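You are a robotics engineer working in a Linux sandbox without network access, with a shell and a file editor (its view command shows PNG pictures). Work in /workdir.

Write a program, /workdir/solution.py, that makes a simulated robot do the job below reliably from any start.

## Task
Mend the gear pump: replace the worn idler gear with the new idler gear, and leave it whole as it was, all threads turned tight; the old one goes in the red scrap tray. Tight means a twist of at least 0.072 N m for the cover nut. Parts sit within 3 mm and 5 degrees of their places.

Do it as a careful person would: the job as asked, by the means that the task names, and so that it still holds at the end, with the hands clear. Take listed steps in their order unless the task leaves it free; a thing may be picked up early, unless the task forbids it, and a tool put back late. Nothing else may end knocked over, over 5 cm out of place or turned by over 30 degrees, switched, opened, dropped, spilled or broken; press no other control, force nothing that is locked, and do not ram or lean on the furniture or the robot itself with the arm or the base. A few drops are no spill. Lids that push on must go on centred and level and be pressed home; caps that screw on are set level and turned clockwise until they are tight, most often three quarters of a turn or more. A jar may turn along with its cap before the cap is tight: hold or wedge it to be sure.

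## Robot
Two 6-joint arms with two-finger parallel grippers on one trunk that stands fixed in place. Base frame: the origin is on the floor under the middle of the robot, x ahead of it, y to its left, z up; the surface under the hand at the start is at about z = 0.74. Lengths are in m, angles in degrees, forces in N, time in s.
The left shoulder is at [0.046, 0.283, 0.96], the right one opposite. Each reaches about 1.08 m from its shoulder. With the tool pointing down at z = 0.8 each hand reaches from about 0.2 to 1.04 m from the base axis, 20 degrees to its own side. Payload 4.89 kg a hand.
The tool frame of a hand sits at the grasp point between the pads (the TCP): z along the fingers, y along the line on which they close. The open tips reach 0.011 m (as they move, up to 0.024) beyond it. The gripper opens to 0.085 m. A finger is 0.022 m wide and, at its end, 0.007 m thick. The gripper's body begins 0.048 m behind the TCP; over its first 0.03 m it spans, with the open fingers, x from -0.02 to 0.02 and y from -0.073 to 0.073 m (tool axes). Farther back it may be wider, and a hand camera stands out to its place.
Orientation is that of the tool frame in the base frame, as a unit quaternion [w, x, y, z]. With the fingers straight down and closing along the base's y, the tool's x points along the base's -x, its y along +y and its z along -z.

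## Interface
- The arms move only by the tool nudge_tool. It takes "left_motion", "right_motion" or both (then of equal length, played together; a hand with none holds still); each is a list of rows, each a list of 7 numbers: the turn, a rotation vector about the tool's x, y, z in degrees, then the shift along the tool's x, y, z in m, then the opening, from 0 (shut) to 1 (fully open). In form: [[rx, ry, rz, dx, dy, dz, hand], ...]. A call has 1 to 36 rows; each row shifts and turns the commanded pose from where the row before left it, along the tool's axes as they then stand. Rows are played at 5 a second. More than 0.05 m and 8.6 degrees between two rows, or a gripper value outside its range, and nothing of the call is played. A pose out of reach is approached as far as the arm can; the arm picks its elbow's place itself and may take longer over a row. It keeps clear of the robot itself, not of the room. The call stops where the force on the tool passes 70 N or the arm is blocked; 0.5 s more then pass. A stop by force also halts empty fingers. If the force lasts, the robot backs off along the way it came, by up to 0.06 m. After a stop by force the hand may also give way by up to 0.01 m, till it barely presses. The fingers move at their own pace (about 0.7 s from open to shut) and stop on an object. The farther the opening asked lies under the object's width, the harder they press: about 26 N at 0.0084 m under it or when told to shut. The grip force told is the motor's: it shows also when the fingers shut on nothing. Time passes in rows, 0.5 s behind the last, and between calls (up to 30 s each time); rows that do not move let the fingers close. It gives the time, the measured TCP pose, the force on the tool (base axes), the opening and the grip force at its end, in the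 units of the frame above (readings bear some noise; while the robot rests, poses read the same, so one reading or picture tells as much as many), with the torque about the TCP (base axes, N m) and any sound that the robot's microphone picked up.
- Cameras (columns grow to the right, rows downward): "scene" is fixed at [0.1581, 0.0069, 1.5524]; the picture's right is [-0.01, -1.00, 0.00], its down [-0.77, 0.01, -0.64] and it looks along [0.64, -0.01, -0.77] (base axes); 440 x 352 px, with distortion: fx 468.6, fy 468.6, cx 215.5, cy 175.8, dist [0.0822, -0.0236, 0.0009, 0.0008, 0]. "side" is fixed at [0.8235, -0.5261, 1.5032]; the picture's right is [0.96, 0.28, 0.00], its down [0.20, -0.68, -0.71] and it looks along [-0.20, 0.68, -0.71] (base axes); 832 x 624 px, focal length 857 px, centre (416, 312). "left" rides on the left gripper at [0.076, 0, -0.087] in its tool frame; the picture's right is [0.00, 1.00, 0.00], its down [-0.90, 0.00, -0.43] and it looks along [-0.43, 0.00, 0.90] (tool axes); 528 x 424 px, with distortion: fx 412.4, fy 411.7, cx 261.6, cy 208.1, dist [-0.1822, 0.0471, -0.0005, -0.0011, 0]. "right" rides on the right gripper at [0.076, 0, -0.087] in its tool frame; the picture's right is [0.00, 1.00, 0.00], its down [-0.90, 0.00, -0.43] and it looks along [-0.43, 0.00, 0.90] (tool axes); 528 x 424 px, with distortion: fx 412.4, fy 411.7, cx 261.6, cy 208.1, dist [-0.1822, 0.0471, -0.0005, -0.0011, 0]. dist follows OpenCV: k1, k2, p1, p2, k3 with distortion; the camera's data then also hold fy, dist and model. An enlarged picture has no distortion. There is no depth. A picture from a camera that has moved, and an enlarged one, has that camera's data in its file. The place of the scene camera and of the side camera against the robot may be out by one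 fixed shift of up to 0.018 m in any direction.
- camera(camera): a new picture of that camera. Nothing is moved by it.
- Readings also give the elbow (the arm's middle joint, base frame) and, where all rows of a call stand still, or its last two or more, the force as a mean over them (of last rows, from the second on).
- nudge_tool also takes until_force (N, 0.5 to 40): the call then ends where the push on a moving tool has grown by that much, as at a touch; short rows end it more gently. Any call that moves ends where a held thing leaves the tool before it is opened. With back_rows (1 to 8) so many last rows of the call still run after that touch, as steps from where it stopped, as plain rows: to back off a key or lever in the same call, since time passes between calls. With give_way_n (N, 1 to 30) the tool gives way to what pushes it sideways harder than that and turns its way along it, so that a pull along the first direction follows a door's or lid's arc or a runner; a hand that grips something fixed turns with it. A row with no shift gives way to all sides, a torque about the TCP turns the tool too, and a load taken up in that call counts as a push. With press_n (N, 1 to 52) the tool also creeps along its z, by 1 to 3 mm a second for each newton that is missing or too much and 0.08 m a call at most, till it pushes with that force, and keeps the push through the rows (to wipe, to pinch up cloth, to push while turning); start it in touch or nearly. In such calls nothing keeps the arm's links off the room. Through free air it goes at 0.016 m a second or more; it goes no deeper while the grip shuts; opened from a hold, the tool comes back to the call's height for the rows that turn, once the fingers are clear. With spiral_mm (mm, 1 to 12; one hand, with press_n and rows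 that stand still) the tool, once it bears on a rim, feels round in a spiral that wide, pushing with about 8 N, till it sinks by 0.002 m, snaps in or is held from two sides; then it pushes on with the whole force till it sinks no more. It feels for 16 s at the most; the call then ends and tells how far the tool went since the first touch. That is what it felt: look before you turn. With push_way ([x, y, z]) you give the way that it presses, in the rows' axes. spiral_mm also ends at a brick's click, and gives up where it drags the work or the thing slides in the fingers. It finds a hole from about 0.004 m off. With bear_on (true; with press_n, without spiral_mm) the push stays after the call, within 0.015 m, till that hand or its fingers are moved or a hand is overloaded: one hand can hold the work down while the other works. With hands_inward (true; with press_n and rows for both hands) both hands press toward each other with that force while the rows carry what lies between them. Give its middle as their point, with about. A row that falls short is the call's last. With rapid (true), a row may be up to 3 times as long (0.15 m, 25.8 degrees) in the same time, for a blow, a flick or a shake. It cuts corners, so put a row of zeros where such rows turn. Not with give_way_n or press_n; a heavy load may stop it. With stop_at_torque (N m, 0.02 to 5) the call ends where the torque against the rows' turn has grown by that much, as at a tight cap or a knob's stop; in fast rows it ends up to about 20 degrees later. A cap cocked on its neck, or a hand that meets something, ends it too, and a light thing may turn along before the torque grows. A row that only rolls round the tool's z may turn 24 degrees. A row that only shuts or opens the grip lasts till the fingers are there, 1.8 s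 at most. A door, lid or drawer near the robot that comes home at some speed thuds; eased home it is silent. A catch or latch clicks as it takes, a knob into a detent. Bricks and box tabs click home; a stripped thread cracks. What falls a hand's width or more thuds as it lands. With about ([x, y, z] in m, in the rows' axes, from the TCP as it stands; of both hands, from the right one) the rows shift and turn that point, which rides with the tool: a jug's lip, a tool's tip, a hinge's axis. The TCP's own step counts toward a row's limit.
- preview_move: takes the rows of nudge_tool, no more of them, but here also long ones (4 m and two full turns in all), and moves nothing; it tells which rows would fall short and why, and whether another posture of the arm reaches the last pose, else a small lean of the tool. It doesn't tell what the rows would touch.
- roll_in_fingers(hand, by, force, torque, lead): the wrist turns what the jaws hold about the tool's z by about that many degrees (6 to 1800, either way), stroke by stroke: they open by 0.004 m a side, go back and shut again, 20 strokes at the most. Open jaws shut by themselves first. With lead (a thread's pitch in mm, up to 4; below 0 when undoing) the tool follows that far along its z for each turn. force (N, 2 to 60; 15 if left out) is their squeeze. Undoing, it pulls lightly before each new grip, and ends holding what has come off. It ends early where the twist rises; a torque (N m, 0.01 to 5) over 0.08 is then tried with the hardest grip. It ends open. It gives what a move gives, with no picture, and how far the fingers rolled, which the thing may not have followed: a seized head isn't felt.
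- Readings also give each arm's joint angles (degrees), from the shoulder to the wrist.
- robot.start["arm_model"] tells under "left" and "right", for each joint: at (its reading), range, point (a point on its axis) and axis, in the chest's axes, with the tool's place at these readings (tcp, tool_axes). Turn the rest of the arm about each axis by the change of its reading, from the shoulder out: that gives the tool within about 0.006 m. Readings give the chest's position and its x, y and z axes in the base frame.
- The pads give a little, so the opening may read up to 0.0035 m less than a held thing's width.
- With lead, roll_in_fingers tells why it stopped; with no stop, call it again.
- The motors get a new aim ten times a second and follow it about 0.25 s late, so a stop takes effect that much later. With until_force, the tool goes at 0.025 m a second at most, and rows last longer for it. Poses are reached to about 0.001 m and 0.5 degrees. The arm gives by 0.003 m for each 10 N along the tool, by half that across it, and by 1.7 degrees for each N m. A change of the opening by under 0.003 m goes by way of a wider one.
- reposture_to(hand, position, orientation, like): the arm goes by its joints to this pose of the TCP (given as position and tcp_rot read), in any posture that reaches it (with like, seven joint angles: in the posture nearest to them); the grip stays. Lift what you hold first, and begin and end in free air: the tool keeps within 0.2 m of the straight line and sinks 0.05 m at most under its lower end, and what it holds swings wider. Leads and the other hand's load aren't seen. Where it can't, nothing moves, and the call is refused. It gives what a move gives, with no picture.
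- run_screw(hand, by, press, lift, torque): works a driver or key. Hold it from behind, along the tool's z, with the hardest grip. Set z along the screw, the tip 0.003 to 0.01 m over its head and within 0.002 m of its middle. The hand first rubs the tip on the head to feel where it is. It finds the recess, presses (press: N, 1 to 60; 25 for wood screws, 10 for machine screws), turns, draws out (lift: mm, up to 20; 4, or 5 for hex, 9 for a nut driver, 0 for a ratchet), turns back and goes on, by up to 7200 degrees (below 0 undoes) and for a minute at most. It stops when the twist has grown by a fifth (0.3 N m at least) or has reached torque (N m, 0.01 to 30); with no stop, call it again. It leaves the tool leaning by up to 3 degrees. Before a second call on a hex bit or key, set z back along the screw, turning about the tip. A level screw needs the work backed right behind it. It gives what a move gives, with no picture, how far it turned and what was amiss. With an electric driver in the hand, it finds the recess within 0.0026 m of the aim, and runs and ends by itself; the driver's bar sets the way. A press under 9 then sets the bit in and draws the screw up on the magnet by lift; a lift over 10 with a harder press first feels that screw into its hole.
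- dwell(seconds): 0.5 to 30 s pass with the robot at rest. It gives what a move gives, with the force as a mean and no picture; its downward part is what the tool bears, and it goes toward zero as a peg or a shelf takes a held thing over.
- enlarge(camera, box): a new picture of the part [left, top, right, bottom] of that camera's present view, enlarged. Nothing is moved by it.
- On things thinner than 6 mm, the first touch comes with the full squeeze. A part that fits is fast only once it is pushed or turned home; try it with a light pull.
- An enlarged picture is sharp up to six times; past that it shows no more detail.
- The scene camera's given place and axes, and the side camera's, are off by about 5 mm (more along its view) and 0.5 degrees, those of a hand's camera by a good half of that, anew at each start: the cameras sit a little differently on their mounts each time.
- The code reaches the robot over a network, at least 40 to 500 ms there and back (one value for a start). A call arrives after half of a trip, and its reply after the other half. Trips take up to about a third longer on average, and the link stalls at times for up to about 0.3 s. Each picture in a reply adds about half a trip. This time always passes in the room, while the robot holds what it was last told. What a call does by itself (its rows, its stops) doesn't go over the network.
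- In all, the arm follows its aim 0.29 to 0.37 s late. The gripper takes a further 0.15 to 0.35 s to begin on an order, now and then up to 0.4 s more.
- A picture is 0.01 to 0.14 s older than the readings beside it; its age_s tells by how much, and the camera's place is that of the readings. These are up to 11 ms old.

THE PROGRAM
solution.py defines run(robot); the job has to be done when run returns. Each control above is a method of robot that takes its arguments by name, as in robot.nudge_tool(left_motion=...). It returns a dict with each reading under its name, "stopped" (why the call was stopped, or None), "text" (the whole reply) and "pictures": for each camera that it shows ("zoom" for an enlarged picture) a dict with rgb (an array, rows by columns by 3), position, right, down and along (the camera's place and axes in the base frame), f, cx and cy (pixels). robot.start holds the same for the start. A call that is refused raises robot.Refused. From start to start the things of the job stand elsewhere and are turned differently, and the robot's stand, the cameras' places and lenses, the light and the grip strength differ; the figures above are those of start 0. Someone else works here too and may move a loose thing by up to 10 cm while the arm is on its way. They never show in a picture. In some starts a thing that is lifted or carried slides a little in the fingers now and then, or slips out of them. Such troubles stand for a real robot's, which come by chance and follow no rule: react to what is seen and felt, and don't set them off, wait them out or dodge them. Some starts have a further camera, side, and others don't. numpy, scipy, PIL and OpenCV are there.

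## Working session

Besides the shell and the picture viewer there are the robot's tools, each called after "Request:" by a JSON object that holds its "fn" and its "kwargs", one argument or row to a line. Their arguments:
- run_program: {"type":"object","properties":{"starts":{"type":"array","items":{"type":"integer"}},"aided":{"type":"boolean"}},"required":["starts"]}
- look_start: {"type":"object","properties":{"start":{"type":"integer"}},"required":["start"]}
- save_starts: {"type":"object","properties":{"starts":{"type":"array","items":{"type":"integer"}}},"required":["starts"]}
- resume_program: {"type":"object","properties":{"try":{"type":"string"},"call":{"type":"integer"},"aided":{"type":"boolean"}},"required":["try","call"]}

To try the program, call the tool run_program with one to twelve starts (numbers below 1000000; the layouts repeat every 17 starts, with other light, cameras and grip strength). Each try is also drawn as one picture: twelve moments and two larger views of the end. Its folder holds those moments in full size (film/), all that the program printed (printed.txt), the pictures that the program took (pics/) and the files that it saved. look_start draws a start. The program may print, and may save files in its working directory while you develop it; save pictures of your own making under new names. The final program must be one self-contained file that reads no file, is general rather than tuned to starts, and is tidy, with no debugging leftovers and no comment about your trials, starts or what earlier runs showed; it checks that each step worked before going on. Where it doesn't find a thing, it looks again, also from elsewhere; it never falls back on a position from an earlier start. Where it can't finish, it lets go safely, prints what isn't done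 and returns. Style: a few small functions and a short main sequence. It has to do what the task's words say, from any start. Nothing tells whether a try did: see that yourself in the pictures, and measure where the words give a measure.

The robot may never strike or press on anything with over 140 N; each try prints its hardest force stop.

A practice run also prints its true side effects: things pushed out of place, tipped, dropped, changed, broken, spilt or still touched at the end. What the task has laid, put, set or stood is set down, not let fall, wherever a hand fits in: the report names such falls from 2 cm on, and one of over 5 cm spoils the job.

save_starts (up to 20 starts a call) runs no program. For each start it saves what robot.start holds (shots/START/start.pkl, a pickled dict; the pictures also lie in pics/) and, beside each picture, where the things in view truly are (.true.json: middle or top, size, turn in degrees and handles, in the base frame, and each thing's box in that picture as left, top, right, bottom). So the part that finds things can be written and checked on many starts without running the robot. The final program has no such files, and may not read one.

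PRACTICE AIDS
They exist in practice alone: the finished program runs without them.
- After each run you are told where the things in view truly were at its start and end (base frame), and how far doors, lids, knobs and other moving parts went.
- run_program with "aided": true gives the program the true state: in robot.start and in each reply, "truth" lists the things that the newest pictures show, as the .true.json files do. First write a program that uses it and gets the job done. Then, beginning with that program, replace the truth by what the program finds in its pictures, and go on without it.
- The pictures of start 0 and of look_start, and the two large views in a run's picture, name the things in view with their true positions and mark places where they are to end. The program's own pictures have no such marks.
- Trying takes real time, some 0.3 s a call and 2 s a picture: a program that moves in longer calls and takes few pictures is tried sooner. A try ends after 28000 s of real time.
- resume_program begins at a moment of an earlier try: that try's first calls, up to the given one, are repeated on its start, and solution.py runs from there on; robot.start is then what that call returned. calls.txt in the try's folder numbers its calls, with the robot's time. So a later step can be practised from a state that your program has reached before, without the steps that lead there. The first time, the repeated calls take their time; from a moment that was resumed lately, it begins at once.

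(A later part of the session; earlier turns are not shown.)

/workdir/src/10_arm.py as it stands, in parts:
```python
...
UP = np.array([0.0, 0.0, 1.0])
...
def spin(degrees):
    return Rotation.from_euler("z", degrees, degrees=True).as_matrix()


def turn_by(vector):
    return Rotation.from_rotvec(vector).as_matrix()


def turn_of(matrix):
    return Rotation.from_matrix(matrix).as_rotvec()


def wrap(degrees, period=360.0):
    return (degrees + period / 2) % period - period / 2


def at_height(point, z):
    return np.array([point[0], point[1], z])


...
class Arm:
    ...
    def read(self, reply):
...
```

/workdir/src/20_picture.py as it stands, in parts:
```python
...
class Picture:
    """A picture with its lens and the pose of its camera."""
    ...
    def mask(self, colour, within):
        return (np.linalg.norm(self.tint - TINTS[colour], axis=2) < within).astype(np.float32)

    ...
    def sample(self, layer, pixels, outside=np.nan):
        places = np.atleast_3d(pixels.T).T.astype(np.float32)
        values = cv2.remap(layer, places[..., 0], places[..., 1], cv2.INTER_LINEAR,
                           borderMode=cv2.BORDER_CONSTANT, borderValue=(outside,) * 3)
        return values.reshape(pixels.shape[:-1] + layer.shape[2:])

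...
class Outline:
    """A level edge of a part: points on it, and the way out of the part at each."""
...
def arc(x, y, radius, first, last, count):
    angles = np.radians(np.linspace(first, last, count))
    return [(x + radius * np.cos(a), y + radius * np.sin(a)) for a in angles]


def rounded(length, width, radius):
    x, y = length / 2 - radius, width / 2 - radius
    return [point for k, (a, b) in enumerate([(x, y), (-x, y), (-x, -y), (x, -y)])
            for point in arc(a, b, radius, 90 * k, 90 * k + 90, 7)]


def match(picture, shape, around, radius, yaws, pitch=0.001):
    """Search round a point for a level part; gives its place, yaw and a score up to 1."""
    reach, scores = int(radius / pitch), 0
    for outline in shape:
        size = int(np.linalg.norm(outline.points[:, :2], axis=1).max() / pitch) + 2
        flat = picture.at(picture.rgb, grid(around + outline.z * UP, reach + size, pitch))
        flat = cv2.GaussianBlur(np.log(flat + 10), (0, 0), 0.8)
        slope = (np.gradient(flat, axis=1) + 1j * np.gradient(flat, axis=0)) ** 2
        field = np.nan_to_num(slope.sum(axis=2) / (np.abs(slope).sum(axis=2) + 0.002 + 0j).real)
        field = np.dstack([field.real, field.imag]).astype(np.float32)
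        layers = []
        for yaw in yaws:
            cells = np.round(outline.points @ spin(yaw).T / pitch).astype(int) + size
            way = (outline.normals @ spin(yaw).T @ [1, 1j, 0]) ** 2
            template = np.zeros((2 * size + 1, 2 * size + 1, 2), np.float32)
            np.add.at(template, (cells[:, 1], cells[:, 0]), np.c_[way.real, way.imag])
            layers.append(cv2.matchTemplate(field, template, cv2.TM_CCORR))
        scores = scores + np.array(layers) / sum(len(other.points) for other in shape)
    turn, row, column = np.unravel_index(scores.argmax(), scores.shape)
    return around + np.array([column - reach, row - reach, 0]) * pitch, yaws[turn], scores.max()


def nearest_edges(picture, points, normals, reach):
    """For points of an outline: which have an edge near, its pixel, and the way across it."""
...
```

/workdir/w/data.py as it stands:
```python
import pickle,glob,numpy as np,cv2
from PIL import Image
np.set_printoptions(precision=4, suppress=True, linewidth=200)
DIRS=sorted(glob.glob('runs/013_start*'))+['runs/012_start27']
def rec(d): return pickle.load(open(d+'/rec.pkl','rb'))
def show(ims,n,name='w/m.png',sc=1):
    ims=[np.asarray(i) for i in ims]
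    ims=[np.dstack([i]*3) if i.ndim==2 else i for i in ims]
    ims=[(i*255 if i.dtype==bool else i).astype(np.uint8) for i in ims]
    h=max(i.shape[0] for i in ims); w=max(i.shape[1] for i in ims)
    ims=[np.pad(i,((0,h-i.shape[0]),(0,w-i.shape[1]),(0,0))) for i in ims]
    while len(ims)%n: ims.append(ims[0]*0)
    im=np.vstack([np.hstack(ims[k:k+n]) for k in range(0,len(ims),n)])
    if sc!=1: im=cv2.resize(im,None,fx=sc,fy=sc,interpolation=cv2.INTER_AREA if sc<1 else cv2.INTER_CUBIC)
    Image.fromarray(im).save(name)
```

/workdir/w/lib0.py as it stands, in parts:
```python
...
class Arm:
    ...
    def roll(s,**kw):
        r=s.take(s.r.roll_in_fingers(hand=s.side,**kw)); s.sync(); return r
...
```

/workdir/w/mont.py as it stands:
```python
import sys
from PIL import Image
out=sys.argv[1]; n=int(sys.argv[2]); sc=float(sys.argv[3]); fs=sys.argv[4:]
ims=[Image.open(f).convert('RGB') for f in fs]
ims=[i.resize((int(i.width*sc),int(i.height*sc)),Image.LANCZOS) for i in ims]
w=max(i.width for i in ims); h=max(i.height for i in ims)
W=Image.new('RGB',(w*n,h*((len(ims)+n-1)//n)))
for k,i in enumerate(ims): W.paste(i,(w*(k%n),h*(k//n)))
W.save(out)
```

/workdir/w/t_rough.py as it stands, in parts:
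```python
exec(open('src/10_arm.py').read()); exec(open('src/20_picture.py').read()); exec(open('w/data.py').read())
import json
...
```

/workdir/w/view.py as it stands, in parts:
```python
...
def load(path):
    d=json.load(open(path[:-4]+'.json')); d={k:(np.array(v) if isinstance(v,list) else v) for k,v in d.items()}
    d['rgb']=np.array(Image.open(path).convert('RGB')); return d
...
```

```bash
cd /workdir && python3 - <<'EOF'
s=open('src/20_picture.py').read()
s=s.replace("""        field = np.nan_to_num(slope.sum(axis=2) / (np.abs(slope).sum(axis=2) + 0.002 + 0j).real)
""","""        slope = np.nan_to_num(slope)
        field = slope.sum(axis=2) / (np.abs(slope).sum(axis=2) + 0.002)
""")
s+='''

def fit(pictures, shape, guesses, spread):
    """Fit a part's outlines to the pictures' edges, from one (place, yaw) guess a picture.

    Unknown are the part's shift and turn and, where spread goes on, the camera's on its mount;
    spread tells how far each may be out. Gives the place, the axes and the share of edges met.
    """
    points, normals = np.vstack([o.points for o in shape]), np.vstack([o.normals for o in shape])
    poses = [(place, spin(yaw)) for place, yaw in guesses]
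    (start, level), spread = poses[0], np.pad(spread, (0, 12 - len(spread)))
    mounts, values = [(picture.position, picture.axes) for picture in pictures], np.zeros(np.count_nonzero(spread))

    def apply(values):
        change = np.zeros(12)
        change[spread > 0] = values * spread[spread > 0]
        for picture, (position, axes) in zip(pictures, mounts):
            picture.position, picture.axes = position + axes @ change[6:9], axes @ turn_by(change[9:])
        return start + change[:3], level @ turn_by(change[3:6])

    def misses(values):
        place, axes = apply(values)
        return np.concatenate([((picture.pixels(place + points[found] @ axes.T) - pixels) * across).sum(axis=1)
                               for picture, (found, pixels, across) in zip(pictures, edges)] + [0.4 * values])

    for reach in (3, 2, 2):
        edges = [nearest_edges(picture, place + points @ axes.T, normals @ axes.T, reach)
                 for picture, (place, axes) in zip(pictures, poses)]
        values = least_squares(misses, values, loss="cauchy", f_scale=0.4).x
        poses = [apply(values)] * len(pictures)
    return *poses[0], (np.abs(misses(values)) < 0.8).sum() / len(points) / len(pictures)


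def largest(mask):
    labels, _ = ndimage.label(mask)
    return labels == 1 + np.bincount(labels.ravel(), minlength=2)[1:].argmax()


def filled(mask):
    hull = np.zeros(mask.shape, np.uint8)
    if mask.any():
        cv2.fillConvexPoly(hull, cv2.convexHull(cv2.findNonZero(mask.astype(np.uint8))), 1)
    return hull > 0
'''
open('src/20_picture.py','w').write(s)
EOF
cat > w/t_fit.py <<'EOF'
exec(open('src/10_arm.py').read()); exec(open('src/20_picture.py').read()); exec(open('w/data.py').read())
import time,sys
def things(T,name): return [t for t in T if t['name']==name]
COVER=[Outline(rounded(0.1002,0.0802,0.01),0.008),Outline(rounded(0.0544,0.0233,0.009),0.0188)]
PUMP=[Outline(rounded(0.1002,0.0802,0.01),0.086),Outline(rounded(0.0544,0.0233,0.009),0.0968),Outline(rounded(0.1492,0.1094,0.0005),0.007)]
TOOTH=[(0.0112,-0.00215),(0.0153,-0.00195),(0.0184,-0.0007),(0.0184,0.0007),(0.0153,0.00195),(0.0112,0.00215)]
GEAR=[Outline([spin(36*k)[:2,:2]@p for k in range(10) for p in TOOTH],0.04)]
out={}
for d in DIRS:
    r=rec(d); x=r['rec'][0]; c=things(x['truth'],'pump cover')[0]; side=r['side']
    nuts={tuple(t['centre']) for y in r['rec'][:6] for t in things(y['truth'],'cover nut')}
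    C=at_height(np.mean(list(nuts),0),0.74)
    s=r['start']; R0=Rotation.from_quat(np.roll(s[side+'_tcp_rot'],-1)).as_matrix(); p0=Picture(s['pictures'][side])
    mt=R0.T@(p0.position-s[side+'_position']); mR=R0.T@p0.axes
    def mounted(y):
        p=Picture(y['pic']); p.position=y['p']+y['R']@mt; p.axes=y['R']@mR; return p
    V=r['rec'][:8]; pics=[mounted(y) for y in V]; t0=time.time()
    g=[match(p,PUMP,C,0.012,c['yaw']+np.arange(-3,3.1,1))[:2] for p in pics]
    P,A,q=fit(pics,PUMP,g,[.01,.01,.01,0,0,.05]+[.003]*3+[.005]*3)
    mt=V[0]['R'].T@(pics[0].position-V[0]['p']); mR=V[0]['R'].T@pics[0].axes
    out[d]=(mt,mR,P,A)
    txt=f"{d[-2:]} {((P-C)*1000).round(2)} {np.degrees(np.arctan2(A[1,0],A[0,0]))-c['yaw']:.2f} q{q:.2f} {time.time()-t0:.1f}s"
    G=r['truth']['new idler gear'] if 0 else things(r['rec'][8]['truth'],'new idler gear')[0]; GC=at_height(G['centre'],0.764); foot=P+0.024*UP
    for p in pics[6:8]:
        a,yw,sc=match(p,GEAR,foot,0.35,np.arange(0,36,6.)); txt+=f" | map {np.linalg.norm(a-GC)*1000:.0f} {sc:.2f}"
    for y in r['rec'][8:11]:
        p=mounted(y); a,yw,sc=match(p,GEAR,at_height(GC,foot[2]),0.02,np.arange(0,36,3.),0.0005); a,B,q=fit([p],GEAR,[(a,yw)],[.003,.003,0,0,0,.1])
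        txt+=f" | {((a-GC)*1000)[:2].round(2)} {wrap(np.degrees(np.arctan2(B[1,0],B[0,0]))-G['yaw'],36):.1f} s{sc:.2f} q{q:.2f}"
    print(txt)
pickle.dump(out,open('w/mounts.pkl','wb'))
EOF
python3 w/t_fit.py
```

```text
17 [ 0.29 -0.08 -1.06] -0.00 q0.66 0.7s | map 1 0.23 | map 1 0.60 | [-0.12  0.  ] -0.3 s0.78 q0.91 | [0.01 0.15] -0.3 s0.83 q0.96 | [-0.41  0.3 ] -0.4 s0.82 q0.90
18 [-0.03  0.16  0.62] 0.09 q0.68 0.6s | map 2 0.56 | map 1 0.59 | [-0.65  0.01] 0.5 s0.79 q0.90 | [-0.76 -0.35] 0.5 s0.84 q0.94 | [-0.62 -0.23] 0.5 s0.81 q0.92
19 [-0.02 -0.05  0.11] 0.07 q0.66 0.6s | map 1 0.43 | map 1 0.44 | [-0.18 -0.22] -0.2 s0.79 q0.96 | [-0.26 -0.41] 0.1 s0.79 q0.91 | [-0.1  -0.53] -0.1 s0.79 q0.93
20 [-0.16 -0.02  0.39] 0.00 q0.66 0.7s | map 294 0.22 | map 1 0.52 | [-0.17  0.01] -0.5 s0.71 q0.92 | [-0.12 -0.02] -0.3 s0.74 q0.92 | [-0.3  -0.03] -0.3 s0.76 q0.92
21 [ 0.07  0.13 -0.2 ] -0.02 q0.65 0.8s | map 2 0.22 | map 1 0.46 | [-0.06  0.24] -0.2 s0.76 q0.92 | [0.05 0.13] -0.0 s0.83 q0.95 | [-0.44  0.18] -0.1 s0.77 q0.89
22 [-0.08 -0.09 -0.34] 0.13 q0.66 0.6s | map 220 0.23 | map 1 0.64 | [-0.03 -0.44] -0.1 s0.76 q0.98 | [ 0.42 -0.7 ] 0.1 s0.71 q0.90 | [-0.05 -0.92] 0.0 s0.75 q0.93
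23 [-0.08  0.06  0.13] 0.06 q0.64 0.7s | map 1 0.41 | map 1 0.65 | [ 0.04 -0.04] -0.2 s0.71 q0.91 | [ 0.23 -0.07] -0.0 s0.79 q0.96 | [0.25 0.36] -0.2 s0.70 q0.93
24 [-0.17 -0.08  0.25] -0.08 q0.63 0.6s | map 244 0.20 | map 2 0.67 | [-0.61 -0.4 ] 0.4 s0.77 q0.94 | [-0.72 -0.58] 0.5 s0.78 q0.96 | [-0.73 -0.26] 0.2 s0.77 q0.92
25 [-0.05 -0.07 -0.03] -0.10 q0.66 0.7s | map 2 0.41 | map 1 0.61 | [-0.7  -0.04] -0.3 s0.75 q0.98 | [ 0.09 -0.41] -0.1 s0.77 q0.98 | [-0.41 -0.33] -0.3 s0.78 q0.98
26 [ 0.13 -0.25  0.21] -0.04 q0.59 0.8s | map 49 0.22 | map 1 0.49 | [-0.28 -0.14] -0.3 s0.72 q0.88 | [ 0.15 -0.43] -0.1 s0.76 q0.93 | [-0.18 -0.55] -0.3 s0.72 q0.91
28 [ 0.01 -0.26 -0.09] -0.03 q0.65 0.7s | map 1 0.27 | map 0 0.70 | [-0.37  0.18] -0.1 s0.78 q0.98 | [-0.23  0.05] 0.2 s0.76 q0.94 | [-0.75 -0.13] 0.0 s0.78 q0.93
29 [-0.14 -0.01  0.8 ] 0.02 q0.63 0.6s | map 131 0.22 | map 1 0.52 | [-0.15  0.06] -0.4 s0.68 q0.91 | [-0.18 -0.34] -0.2 s0.69 q0.86 | [-0.09  0.06] -0.4 s0.69 q0.83
27 [ 0.2  -0.14  0.09] 0.15 q0.64 0.6s | map 193 0.22 | map 1 0.48 | [-0.52 -0.24] -0.4 s0.78 q0.93 | [-0.02 -0.51] -0.3 s0.82 q0.97 | [-0.33 -0.41] -0.5 s0.79 q0.94
```

```bash
cd /workdir && python3 w/mont.py w/m.png 3 1 runs/008_start2/pics/212_zoom.png runs/008_start2/pics/221_zoom.png runs/005_start1/pics/026_zoom.png runs/005_start1/pics/047_zoom.png runs/005_start1/pics/093_zoom.png runs/005_start1/pics/092_right.png
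```

```text
(no output)
```

View /workdir/w/m.png

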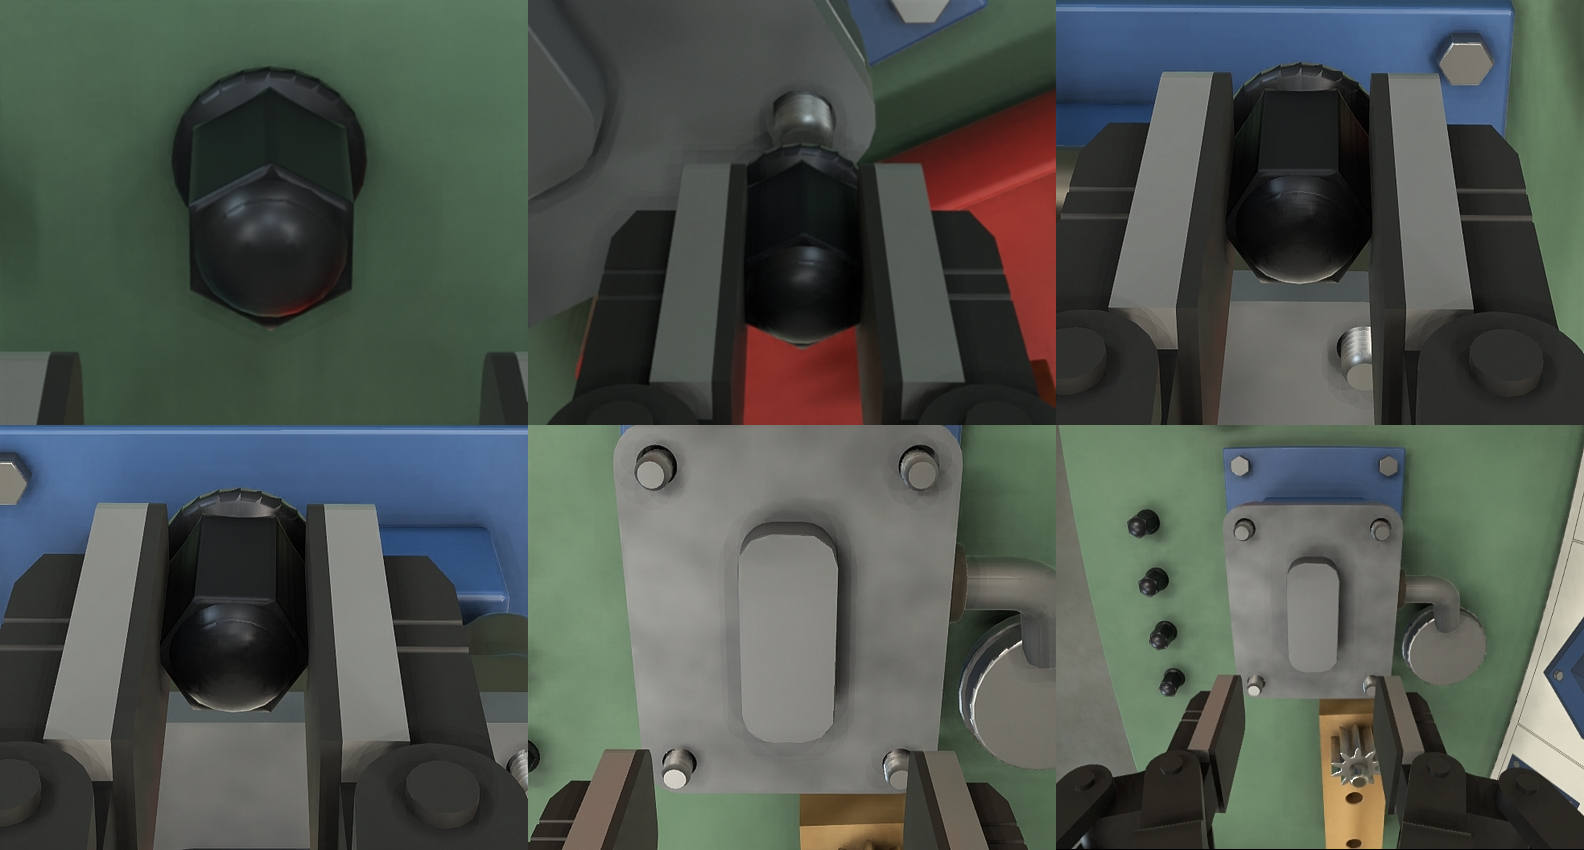

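```bash
cd /workdir && cat > w/t_nut.py <<'EOF'
exec(open('src/10_arm.py').read()); exec(open('src/20_picture.py').read()); exec(open('w/data.py').read())
import time,sys
def things(T,name): return [t for t in T if t['name']==name]
NUT = np.array([(*point, z - 0.009) for radius, z, count in
                [(0.008, 0.0004, 25), (0.0075, 0.0138, 7), (0.0056, 0.0163, 13), (0.0042, 0.0184, 13), (0.002, 0.0197, 7)]
                for point in arc(0, 0, radius, 0, 360, count)])
WAYS = np.array(arc(0, 0, 1, 0, 345, 24))

def dark_patch(picture, point):
    """How far the dark patch nearest to a point reaches in the picture, in each of the WAYS."""
    steps = np.linspace(-1, 1, 201) * 0.03 * picture.focal[0] / np.linalg.norm(point - picture.position)
    pixels = picture.pixels(point) + np.stack(np.meshgrid(steps, steps), axis=-1)
    value = picture.sample(picture.rgb, pixels, 128).max(axis=2)
    dark = value < 0.6 * np.percentile(value, 3) + 0.4 * np.median(value)
    dark = ndimage.binary_fill_holes(dark)
    core = ndimage.distance_transform_edt(dark) > 11
    if not core.any():
        return None
    labels, _ = ndimage.label(core)
    nearest = labels[core][np.linalg.norm(np.argwhere(core) - 100, axis=1).argmin()]
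    patch = dark & (ndimage.distance_transform_edt(labels != nearest) < 17)
    return (pixels[patch] @ WAYS.T).max(axis=0)

def fit_nut(pictures, guess):
    reaches = [dark_patch(picture, guess) for picture in pictures]
    if any(reach is None for reach in reaches):
        return None
    def misses(values):
        points = guess + values[:3] * 0.01 + NUT @ turn_by(values[3:6]).T
        return np.concatenate([(picture.pixels(points) @ WAYS.T).max(axis=0) + values[6] - reach for picture, reach in zip(pictures, reaches)]+[values[6:]])
    starts = [spin(0), spin(30)] + [spin(yaw) @ turn_by([0, 1.6, 0]) for yaw in range(0, 360, 90)]
    best = min((least_squares(misses, [0, 0, 0, *turn_of(start), 0], loss="soft_l1", f_scale=0.5,max_nfev=30) for start in starts), key=lambda result: result.cost)
    return guess + best.x[:3] * 0.01, turn_by(best.x[3:6]), np.abs(best.fun).mean(), best.x[6]
M=pickle.load(open('w/mounts.pkl','rb'))
for d in DIRS[:6]:
    r=rec(d); mt,mR,P,A=M[d]
    def mounted(y):
        p=Picture(y['pic']); p.position=y['p']+y['R']@mt; p.axes=y['R']@mR; return p
    pics=[mounted(r['rec'][k]) for k in (1,3,5)]
    for sx,sy in ((1,1),(1,-1),(-1,1),(-1,-1)):
        N=P+A@[0.04*sx,0.03*sy,0.095]; t0=time.time()
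        f=fit_nut(pics[:2],N+[0.004,0.003,0])
        if f: print(d[-2:],((f[0]-N)*1000).round(2),f[1][:,2].round(2),round(wrap(np.degrees(np.arctan2(*(A.T@f[1])[1::-1,0])),60)),round(f[2],2),round(f[3],2),f'{time.time()-t0:.2f}s')
        else: print('none')
EOF
python3 w/t_nut.py
```

```text
17 [ 1.55  0.92 -2.3 ] [ 0.18 -0.06  0.98] 30 1.26 -0.05 0.13s
17 [ 0.73  0.78 -0.88] [ 0.17 -0.1   0.98] 3 1.04 0.75 0.13s
17 [ 0.08  0.31 -0.31] [0.03 0.02 1.  ] -29 0.62 1.2 0.12s
17 [ 0.65  1.08 -1.76] [0.14 0.16 0.98] 28 0.41 0.04 0.12s
18 [ 0.79  0.01 -0.71] [-0.02 -0.04  1.  ] -14 0.69 1.53 0.14s
18 [0.47 0.77 1.08] [0.1  0.03 0.99] 22 1.13 1.94 0.14s
18 [ 0.22  0.2  -0.34] [0.02 0.02 1.  ] -27 0.73 1.44 0.13s
18 [0.13 0.15 0.28] [ 0.01 -0.    1.  ] -29 0.3 1.29 0.14s
19 [ 0.14  1.32 -8.7 ] [ 0.09  0.32 -0.94] 4 0.97 0.04 0.15s
19 [-0.27  0.55  0.02] [-0.02  0.04  1.  ] 25 1.09 0.99 0.15s
19 [1.   2.32 3.13] [-0.25 -0.24  0.94] 1 3.95 -2.96 0.16s
19 [-0.12  0.24  0.  ] [ 0.02 -0.03  1.  ] -24 0.86 1.06 0.16s
20 [ 0.68  0.4  -0.75] [ 0.04 -0.01  1.  ] 22 0.68 0.71 0.14s
20 [ 0.3  -0.06 -0.34] [ 0.06 -0.1   0.99] 9 0.75 0.89 0.13s
20 [-1.96 -1.99  5.28] [-0.27 -0.33  0.9 ] 27 2.88 4.07 0.15s
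20 [0.14 0.09 0.09] [ 0.01 -0.02  1.  ] -29 0.54 1.01 0.13s
21 [ 1.77  0.67 -2.79] [ 0.13 -0.16  0.98] 9 1.0 0.46 0.14s
21 [ 0.74  0.61 -0.93] [0.12 0.   0.99] -6 1.02 0.82 0.15s
21 [ 1.4   1.07 -3.01] [0.18 0.12 0.98] 9 0.68 0.62 0.16s
21 [ 0.89  1.15 -2.36] [0.14 0.17 0.97] -30 0.45 0.08 0.15s
22 [ 0.04  0.98 -3.73] [-0.06 -0.12  0.99] 27 1.06 -0.65 0.14s
22 [ 0.18  1.47 -1.51] [0.07 0.14 0.99] -14 1.04 -0.28 0.12s
22 [-1.93  0.2  -6.84] [-0.38  0.02  0.92] 0 0.78 -2.29 0.14s
22 [-0.23  1.38 -0.83] [0.03 0.18 0.98] -2 0.64 0.22 0.13s
```

```bash
cd /workdir && tail -60 runs/009_start2/printed.txt | cut -c1-190; echo; tail -40 runs/010_start2/printed.txt | cut -c1-190
```

```text
[step3] t=503.6 p=[0.5801 0.3326 0.8555] yaw=90.0 z=[ 0. -0.] F=[-0.1  0.4 -0.1] Tz=-0.02 w=0.0127 ff=27.8  
[step4] t=505.0 p=[0.5801 0.3323 0.8552] yaw=75.0 z=[2. 1.] F=[-0.2 -0.6  1.7] Tz=0.02 w=0.0127 ff=27.1  
[step5] t=506.4 p=[0.5802 0.3323 0.8551] yaw=59.9 z=[3. 2.] F=[0.4 3.3 2.5] Tz=0.0 w=0.0127 ff=28.3  
[step6] t=507.9 p=[0.5802 0.3322 0.8551] yaw=44.9 z=[ 4. -0.] F=[ 2.2  4.1 -0.4] Tz=0.0 w=0.0127 ff=27.7  
[step7] t=509.3 p=[0.5803 0.3321 0.8551] yaw=30.1 z=[2. 1.] F=[2.6 2.6 0.3] Tz=-0.01 w=0.0127 ff=28.0  
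[step8] t=510.7 p=[0.5803 0.332  0.855 ] yaw=15.2 z=[ 6. -1.] F=[ 4.5  1.  -0.4] Tz=0.03 w=0.0127 ff=27.6  
[step9] t=512.1 p=[0.5803 0.3318 0.855 ] yaw=-0.1 z=[6. 2.] F=[ 4.6  0.4 -0.3] Tz=0.02 w=0.0127 ff=27.8  
[step10] t=513.6 p=[0.5803 0.3318 0.8549] yaw=-14.9 z=[ 6. -3.] F=[ 4.8  1.  -0.5] Tz=0.01 w=0.0127 ff=27.5  
[step11] t=515.0 p=[0.5803 0.3317 0.8548] yaw=-30.1 z=[ 5. -3.] F=[ 2.5 -2.1  0.2] Tz=-0.01 w=0.0127 ff=27.8  
[step12] t=516.4 p=[0.5802 0.3316 0.8548] yaw=-44.9 z=[ 3. -3.] F=[ 1.8 -1.   0.1] Tz=0.01 w=0.0127 ff=27.9  
[step13] t=517.9 p=[0.5801 0.3316 0.8547] yaw=-59.9 z=[ 2. -4.] F=[ 4.2 -0.9  0.5] Tz=-0.03 w=0.0127 ff=27.5  
[step14] t=519.3 p=[0.5801 0.3316 0.8547] yaw=-74.9 z=[-0. -7.] F=[-0.1 -0.5  0.5] Tz=0.0 w=0.0127 ff=28.0  
[step15] t=520.7 p=[0.5799 0.3315 0.8546] yaw=-90.0 z=[ 1. -4.] F=[ 0.   1.2 -0.3] Tz=-0.02 w=0.0127 ff=27.4  
[step16] t=523.0 p=[0.5799 0.3315 0.8546] yaw=-104.8 z=[-2. -4.] F=[-0.2  0.5  0. ] Tz=-0.04 w=0.0127 ff=27.8  
[step17] t=525.4 p=[0.5798 0.3316 0.8545] yaw=-119.7 z=[-2. -4.] F=[-0.6 -1.  -1.7] Tz=-0.03 w=0.0127 ff=27.7  
[step18] t=526.8 p=[0.5798 0.3316 0.8545] yaw=-134.7 z=[-3. -3.] F=[-1.1  0.2 -2.5] Tz=0.01 w=0.0127 ff=27.8  
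[step19] t=528.2 p=[0.5799 0.3317 0.8547] yaw=-150.0 z=[-4. -1.] F=[-0.4  0.  -2.9] Tz=0.0 w=0.0127 ff=28.2  
[step20] t=534.7 p=[0.5792 0.3327 0.8571] yaw=135.0 z=[-4.  2.] F=[-2.4  2.9 -0.1] Tz=0.04 w=0.0127 ff=27.6  
[step21] t=536.1 p=[0.5793 0.3329 0.8571] yaw=119.9 z=[0. 4.] F=[ 3.   1.9 -0.2] Tz=-0.01 w=0.0127 ff=28.3  
[step22] t=537.5 p=[0.5795 0.333  0.8571] yaw=105.1 z=[1. 4.] F=[ 2.5  3.5 -0.8] Tz=0.05 w=0.0127 ff=28.1  
[step23] t=538.9 p=[0.5798 0.3329 0.8571] yaw=90.3 z=[4. 1.] F=[2.5 2.9 0. ] Tz=0.19 w=0.0133 ff=27.8  
[0.07, 0.08, 0.12]
   truth [([0.58, 0.332, 0.836], -118.0, 0), ([0.556, 0.237, 0.75], -120.0, 0), ([0.591, 0.235, 0.75], -120.0, 0), ([0.625, 0.239, 0.75], -120.0, 0)]
[fine0] t=543.4 p=[0.5799 0.3329 0.8571] yaw=86.2 z=[ 1. -1.] F=[1.6 3.1 0.1] Tz=0.25 w=0.0133 ff=28.2  
    ["left joints allow a turn about the tool's z of: [250.0, -90.0]"]
[0.11, 0.06]
[fine1] t=546.6 p=[0.5799 0.3327 0.8572] yaw=82.5 z=[4. 1.] F=[ 3.1  2.7 -0.1] Tz=0.31 w=0.0137 ff=27.7  
    ["left joints allow a turn about the tool's z of: [250.0, -90.0]"]
[0.16, 0.17]
[fine2] t=549.9 p=[0.5798 0.3325 0.8573] yaw=78.2 z=[ 7. -2.] F=[ 5.5  0.  -0.5] Tz=0.25 w=0.014 ff=27.7  
    ["left joints allow a turn about the tool's z of: [240.0, -100.0]"]
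[0.15, 0.12]
[fine3] t=553.1 p=[0.5799 0.3325 0.8575] yaw=74.4 z=[ 2. -3.] F=[4.3 2.1 0.5] Tz=0.2 w=0.014 ff=27.8  
    ["left joints allow a turn about the tool's z of: [240.0, -100.0]"]
[0.11, 0.15]
[fine4] t=556.4 p=[0.5801 0.3323 0.8579] yaw=70.4 z=[ 5. -4.] F=[ 3.4 -1.4  0.7] Tz=0.18 w=0.0143 ff=27.6  
    ["left joints allow a turn about the tool's z of: [240.0, -110.0]"]
[0.16, 0.11]
[fine5] t=559.6 p=[0.5801 0.3321 0.858 ] yaw=66.2 z=[4. 1.] F=[1.5 2.6 2.9] Tz=0.1 w=0.0151 ff=27.8  
    ["left joints allow a turn about the tool's z of: [230.0, -110.0]"]
[0.11, 0.07]
[fine6] t=563.0 p=[0.5801 0.3319 0.8581] yaw=62.3 z=[3. 2.] F=[1.7 2.3 3.1] Tz=0.14 w=0.0151 ff=27.8  
    ["left joints allow a turn about the tool's z of: [230.0, -110.0]"]
[0.09, 0.07]
[fine7] t=566.3 p=[0.5801 0.3318 0.8582] yaw=58.2 z=[ 2. -3.] F=[-0.4 -0.1  3.4] Tz=0.12 w=0.0151 ff=27.8  
    ["left joints allow a turn about the tool's z of: [220.0, -120.0]"]
[0.09, 0.04]
[fine8] t=569.5 p=[0.58   0.3317 0.8583] yaw=54.3 z=[ 2. -4.] F=[0.1 0.  2.8] Tz=0.1 w=0.0151 ff=28.3  
    ["left joints allow a turn about the tool's z of: [220.0, -120.0]"]
[0.06, 0.02]
[fine9] t=572.8 p=[0.5799 0.3317 0.8584] yaw=50.1 z=[-1. -3.] F=[0.7 0.  2.6] Tz=0.09 w=0.0151 ff=27.9  
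    ["left joints allow a turn about the tool's z of: [220.0, -130.0]"]
[0.03, 0.01]
[fine10] t=576.2 p=[0.5798 0.3316 0.8584] yaw=46.2 z=[-1. -3.] F=[-0.6 -0.2  2.7] Tz=0.05 w=0.0151 ff=27.7  
    ["left joints allow a turn about the tool's z of: [210.0, -130.0]"]
[0.03, 0.03]
[fine11] t=579.5 p=[0.5797 0.3315 0.8584] yaw=42.2 z=[ 1. -2.] F=[-0.3 -0.1  2.8] Tz=-0.03 w=0.0145 ff=28.4  
    ["left joints allow a turn about the tool's z of: [210.0, -130.0]"]
[0.03, -0.01]
   truth [([0.58, 0.332, 0.836], -125.0, 0), ([0.556, 0.237, 0.75], -120.0, 0), ([0.591, 0.235, 0.75], -120.0, 0), ([0.625, 0.239, 0.75], -120.0, 0)]

go t 2.4 meas-cmd [-0.1 -1.1 -1.9] [0.1 0.3 0. ] j [-7.7, 17.4, 0.0, 107.6, 124.7, 90.1, -7.7]
still t 3.4 meas-cmd [-0.1 -0.8 -1.9] [0.  0.1 0. ] j [-7.8, 17.3, 0.0, 107.7, 124.9, 90.0, -7.8]
still t 4.4 meas-cmd [-0.1 -0.8 -1.9] [0.  0.1 0. ] j [-7.8, 17.3, 0.0, 107.7, 124.9, 90.0, -7.8]
still t 5.4 meas-cmd [-0.1 -0.8 -1.9] [0.  0.1 0. ] j [-7.8, 17.3, 0.0, 107.7, 124.9, 90.0, -7.8]
x+.3 t 6.5 meas-cmd [-0.3 -0.9 -0.7] [0.  0.1 0. ] j [-7.8, 17.2, 0.0, 107.7, 124.8, 90.0, -7.8]
x+.3 t 7.5 meas-cmd [-0.5 -0.9 -0.7] [0.  0.1 0. ] j [-7.8, 17.2, 0.0, 107.7, 124.8, 90.0, -7.8]
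x+.3 t 8.5 meas-cmd [-0.1 -1.2 -0.8] [0.  0.1 0. ] j [-7.7, 17.4, 0.0, 107.5, 124.7, 90.0, -7.7]
x+.3 t 9.5 meas-cmd [ 0.1 -0.5 -0.9] [0.  0.1 0. ] j [-7.8, 17.4, 0.0, 107.5, 124.7, 90.0, -7.8]
x+.3 t 10.6 meas-cmd [-0.2 -0.5 -0.9] [0.  0.1 0. ] j [-7.8, 17.4, 0.0, 107.5, 124.7, 90.0, -7.8]
x+.3 t 11.6 meas-cmd [-0.5 -0.5 -0.9] [0.  0.1 0. ] j [-7.8, 17.4, 0.0, 107.5, 124.7, 90.0, -7.8]
x+.3 t 12.6 meas-cmd [-0.8 -0.5 -0.9] [0.  0.1 0. ] j [-7.8, 17.4, 0.0, 107.5, 124.7, 90.0, -7.8]
x+.3 t 13.6 meas-cmd [-0.6  0.5 -0.6] [0.  0.1 0. ] j [-7.9, 17.4, 0.0, 107.4, 124.7, 90.0, -7.9]
y+.3 t 14.6 meas-cmd [ 0.4 -0.4 -0.9] [0.  0.1 0. ] j [-7.8, 17.6, 0.0, 107.2, 124.7, 90.0, -7.8]
y+.3 t 15.7 meas-cmd [ 0.4 -0.7 -0.9] [0.  0.1 0. ] j [-7.8, 17.6, 0.0, 107.2, 124.7, 90.0, -7.8]
y+.3 t 16.7 meas-cmd [-0.6 -0.3 -0.9] [0.  0.1 0. ] j [-7.9, 17.4, 0.0, 107.4, 124.7, 90.0, -7.9]
y+.3 t 17.7 meas-cmd [-0.2 -0.2  0. ] [0.  0.1 0. ] j [-7.9, 17.4, 0.0, 107.3, 124.6, 90.0, -7.9]
y+.3 t 18.7 meas-cmd [-0.1 -0.5  0. ] [0.  0.1 0. ] j [-7.9, 17.4, 0.0, 107.3, 124.6, 90.0, -7.9]
y+.3 t 19.7 meas-cmd [0.2 0.3 0.1] [0.  0.1 0. ] j [-8.0, 17.5, 0.0, 107.2, 124.6, 90.0, -8.0]
y+.3 t 20.7 meas-cmd [ 0.1 -0.3  0.2] [0.  0.1 0. ] j [-8.0, 17.5, 0.0, 107.2, 124.6, 90.0, -8.0]
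y+.3 t 21.8 meas-cmd [ 0.1 -0.5  0.1] [0.  0.1 0. ] j [-8.0, 17.5, 0.0, 107.2, 124.6, 90.0, -8.0]
y-.3 t 22.8 meas-cmd [ 0.1 -0.2  0.2] [0.  0.1 0. ] j [-8.0, 17.5, 0.0, 107.2, 124.6, 90.0, -8.0]
y-.3 t 23.8 meas-cmd [ 0.1 -0.1 -1. ] [0.  0.1 0. ] j [-8.0, 17.5, 0.0, 107.3, 124.7, 90.0, -8.0]
y-.3 t 24.8 meas-cmd [ 0.1  0.2 -0.9] [0.  0.1 0. ] j [-8.0, 17.5, 0.0, 107.3, 124.7, 90.0, -8.0]
y-.3 t 25.8 meas-cmd [-0.4 -0.4 -0.9] [0.  0.1 0. ] j [-7.9, 17.5, 0.0, 107.4, 124.7, 90.0, -7.9]
y-.3 t 26.9 meas-cmd [-0.4 -0.1 -1. ] [0.  0.1 0. ] j [-7.9, 17.5, 0.0, 107.4, 124.7, 90.0, -7.9]
y-.3 t 27.9 meas-cmd [-0.4  0.1 -0.1] [0.  0.1 0. ] j [-7.9, 17.4, 0.0, 107.3, 124.6, 90.0, -7.9]
up t 28.9 meas-cmd [-0.4  0.2 -0.4] [0.  0.1 0. ] j [-7.9, 16.4, 0.0, 107.1, 123.3, 90.0, -7.9]
down t 30.9 meas-cmd [-0.2  0.7 -0.6] [0.  0.1 0. ] j [-7.9, 17.2, 0.0, 107.7, 124.8, 90.0, -7.9]
up t 31.9 meas-cmd [ 0.3 -0.4 -1. ] [0.  0.1 0. ] j [-7.8, 16.5, 0.0, 107.0, 123.4, 90.0, -7.8]
down t 33.9 meas-cmd [ 0.1 -0.5 -1.6] [0.  0.1 0. ] j [-7.8, 17.3, 0.0, 107.7, 124.9, 90.0, -7.8]
up t 35.0 meas-cmd [ 0.1 -0.6 -1. ] [0.  0.1 0. ] j [-7.8, 16.5, 0.0, 107.0, 123.4, 90.0, -7.8]
down t 37.0 meas-cmd [-0.3 -0.4 -1. ] [0.  0.1 0. ] j [-7.8, 17.2, 0.0, 107.8, 124.8, 90.0, -7.8]
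cw t 39.2 meas-cmd [ 0.   0.1 -1. ] [ 0.2  0.2 -0.1] j [-7.8, 17.2, 0.0, 107.8, 125.0, 90.2, -157.8]
ccw t 41.5 meas-cmd [-0.1  0.1 -0.9] [0.  0.  0.2] j [-7.9, 17.2, 0.0, 107.8, 125.0, 90.0, -7.7]
cw t 43.7 meas-cmd [ 0.2 -0.3 -1.4] [0.1 0.1 0.1] j [-7.8, 17.3, 0.0, 107.6, 124.8, 90.1, -157.6]
ccw t 46.0 meas-cmd [ 0.2 -0.5 -1.2] [-0.  -0.2  0. ] j [-7.8, 17.2, 0.0, 107.9, 125.3, 90.0, -7.8]
cam in tool [ 0.0756  0.0002 -0.0867] [-0.4288 -0.0001  0.9034]
cam in tool [ 0.0769  0.0008 -0.0865] [-0.4312  0.0011  0.9023]
{'stopped': None, 'text': 'left hand would fall short: row 2 (row 2: joint 3 at its end (1 is at the shoulder); short by 0.397 m and 0.0 degrees; no clear posture reaches the last pose from 
```

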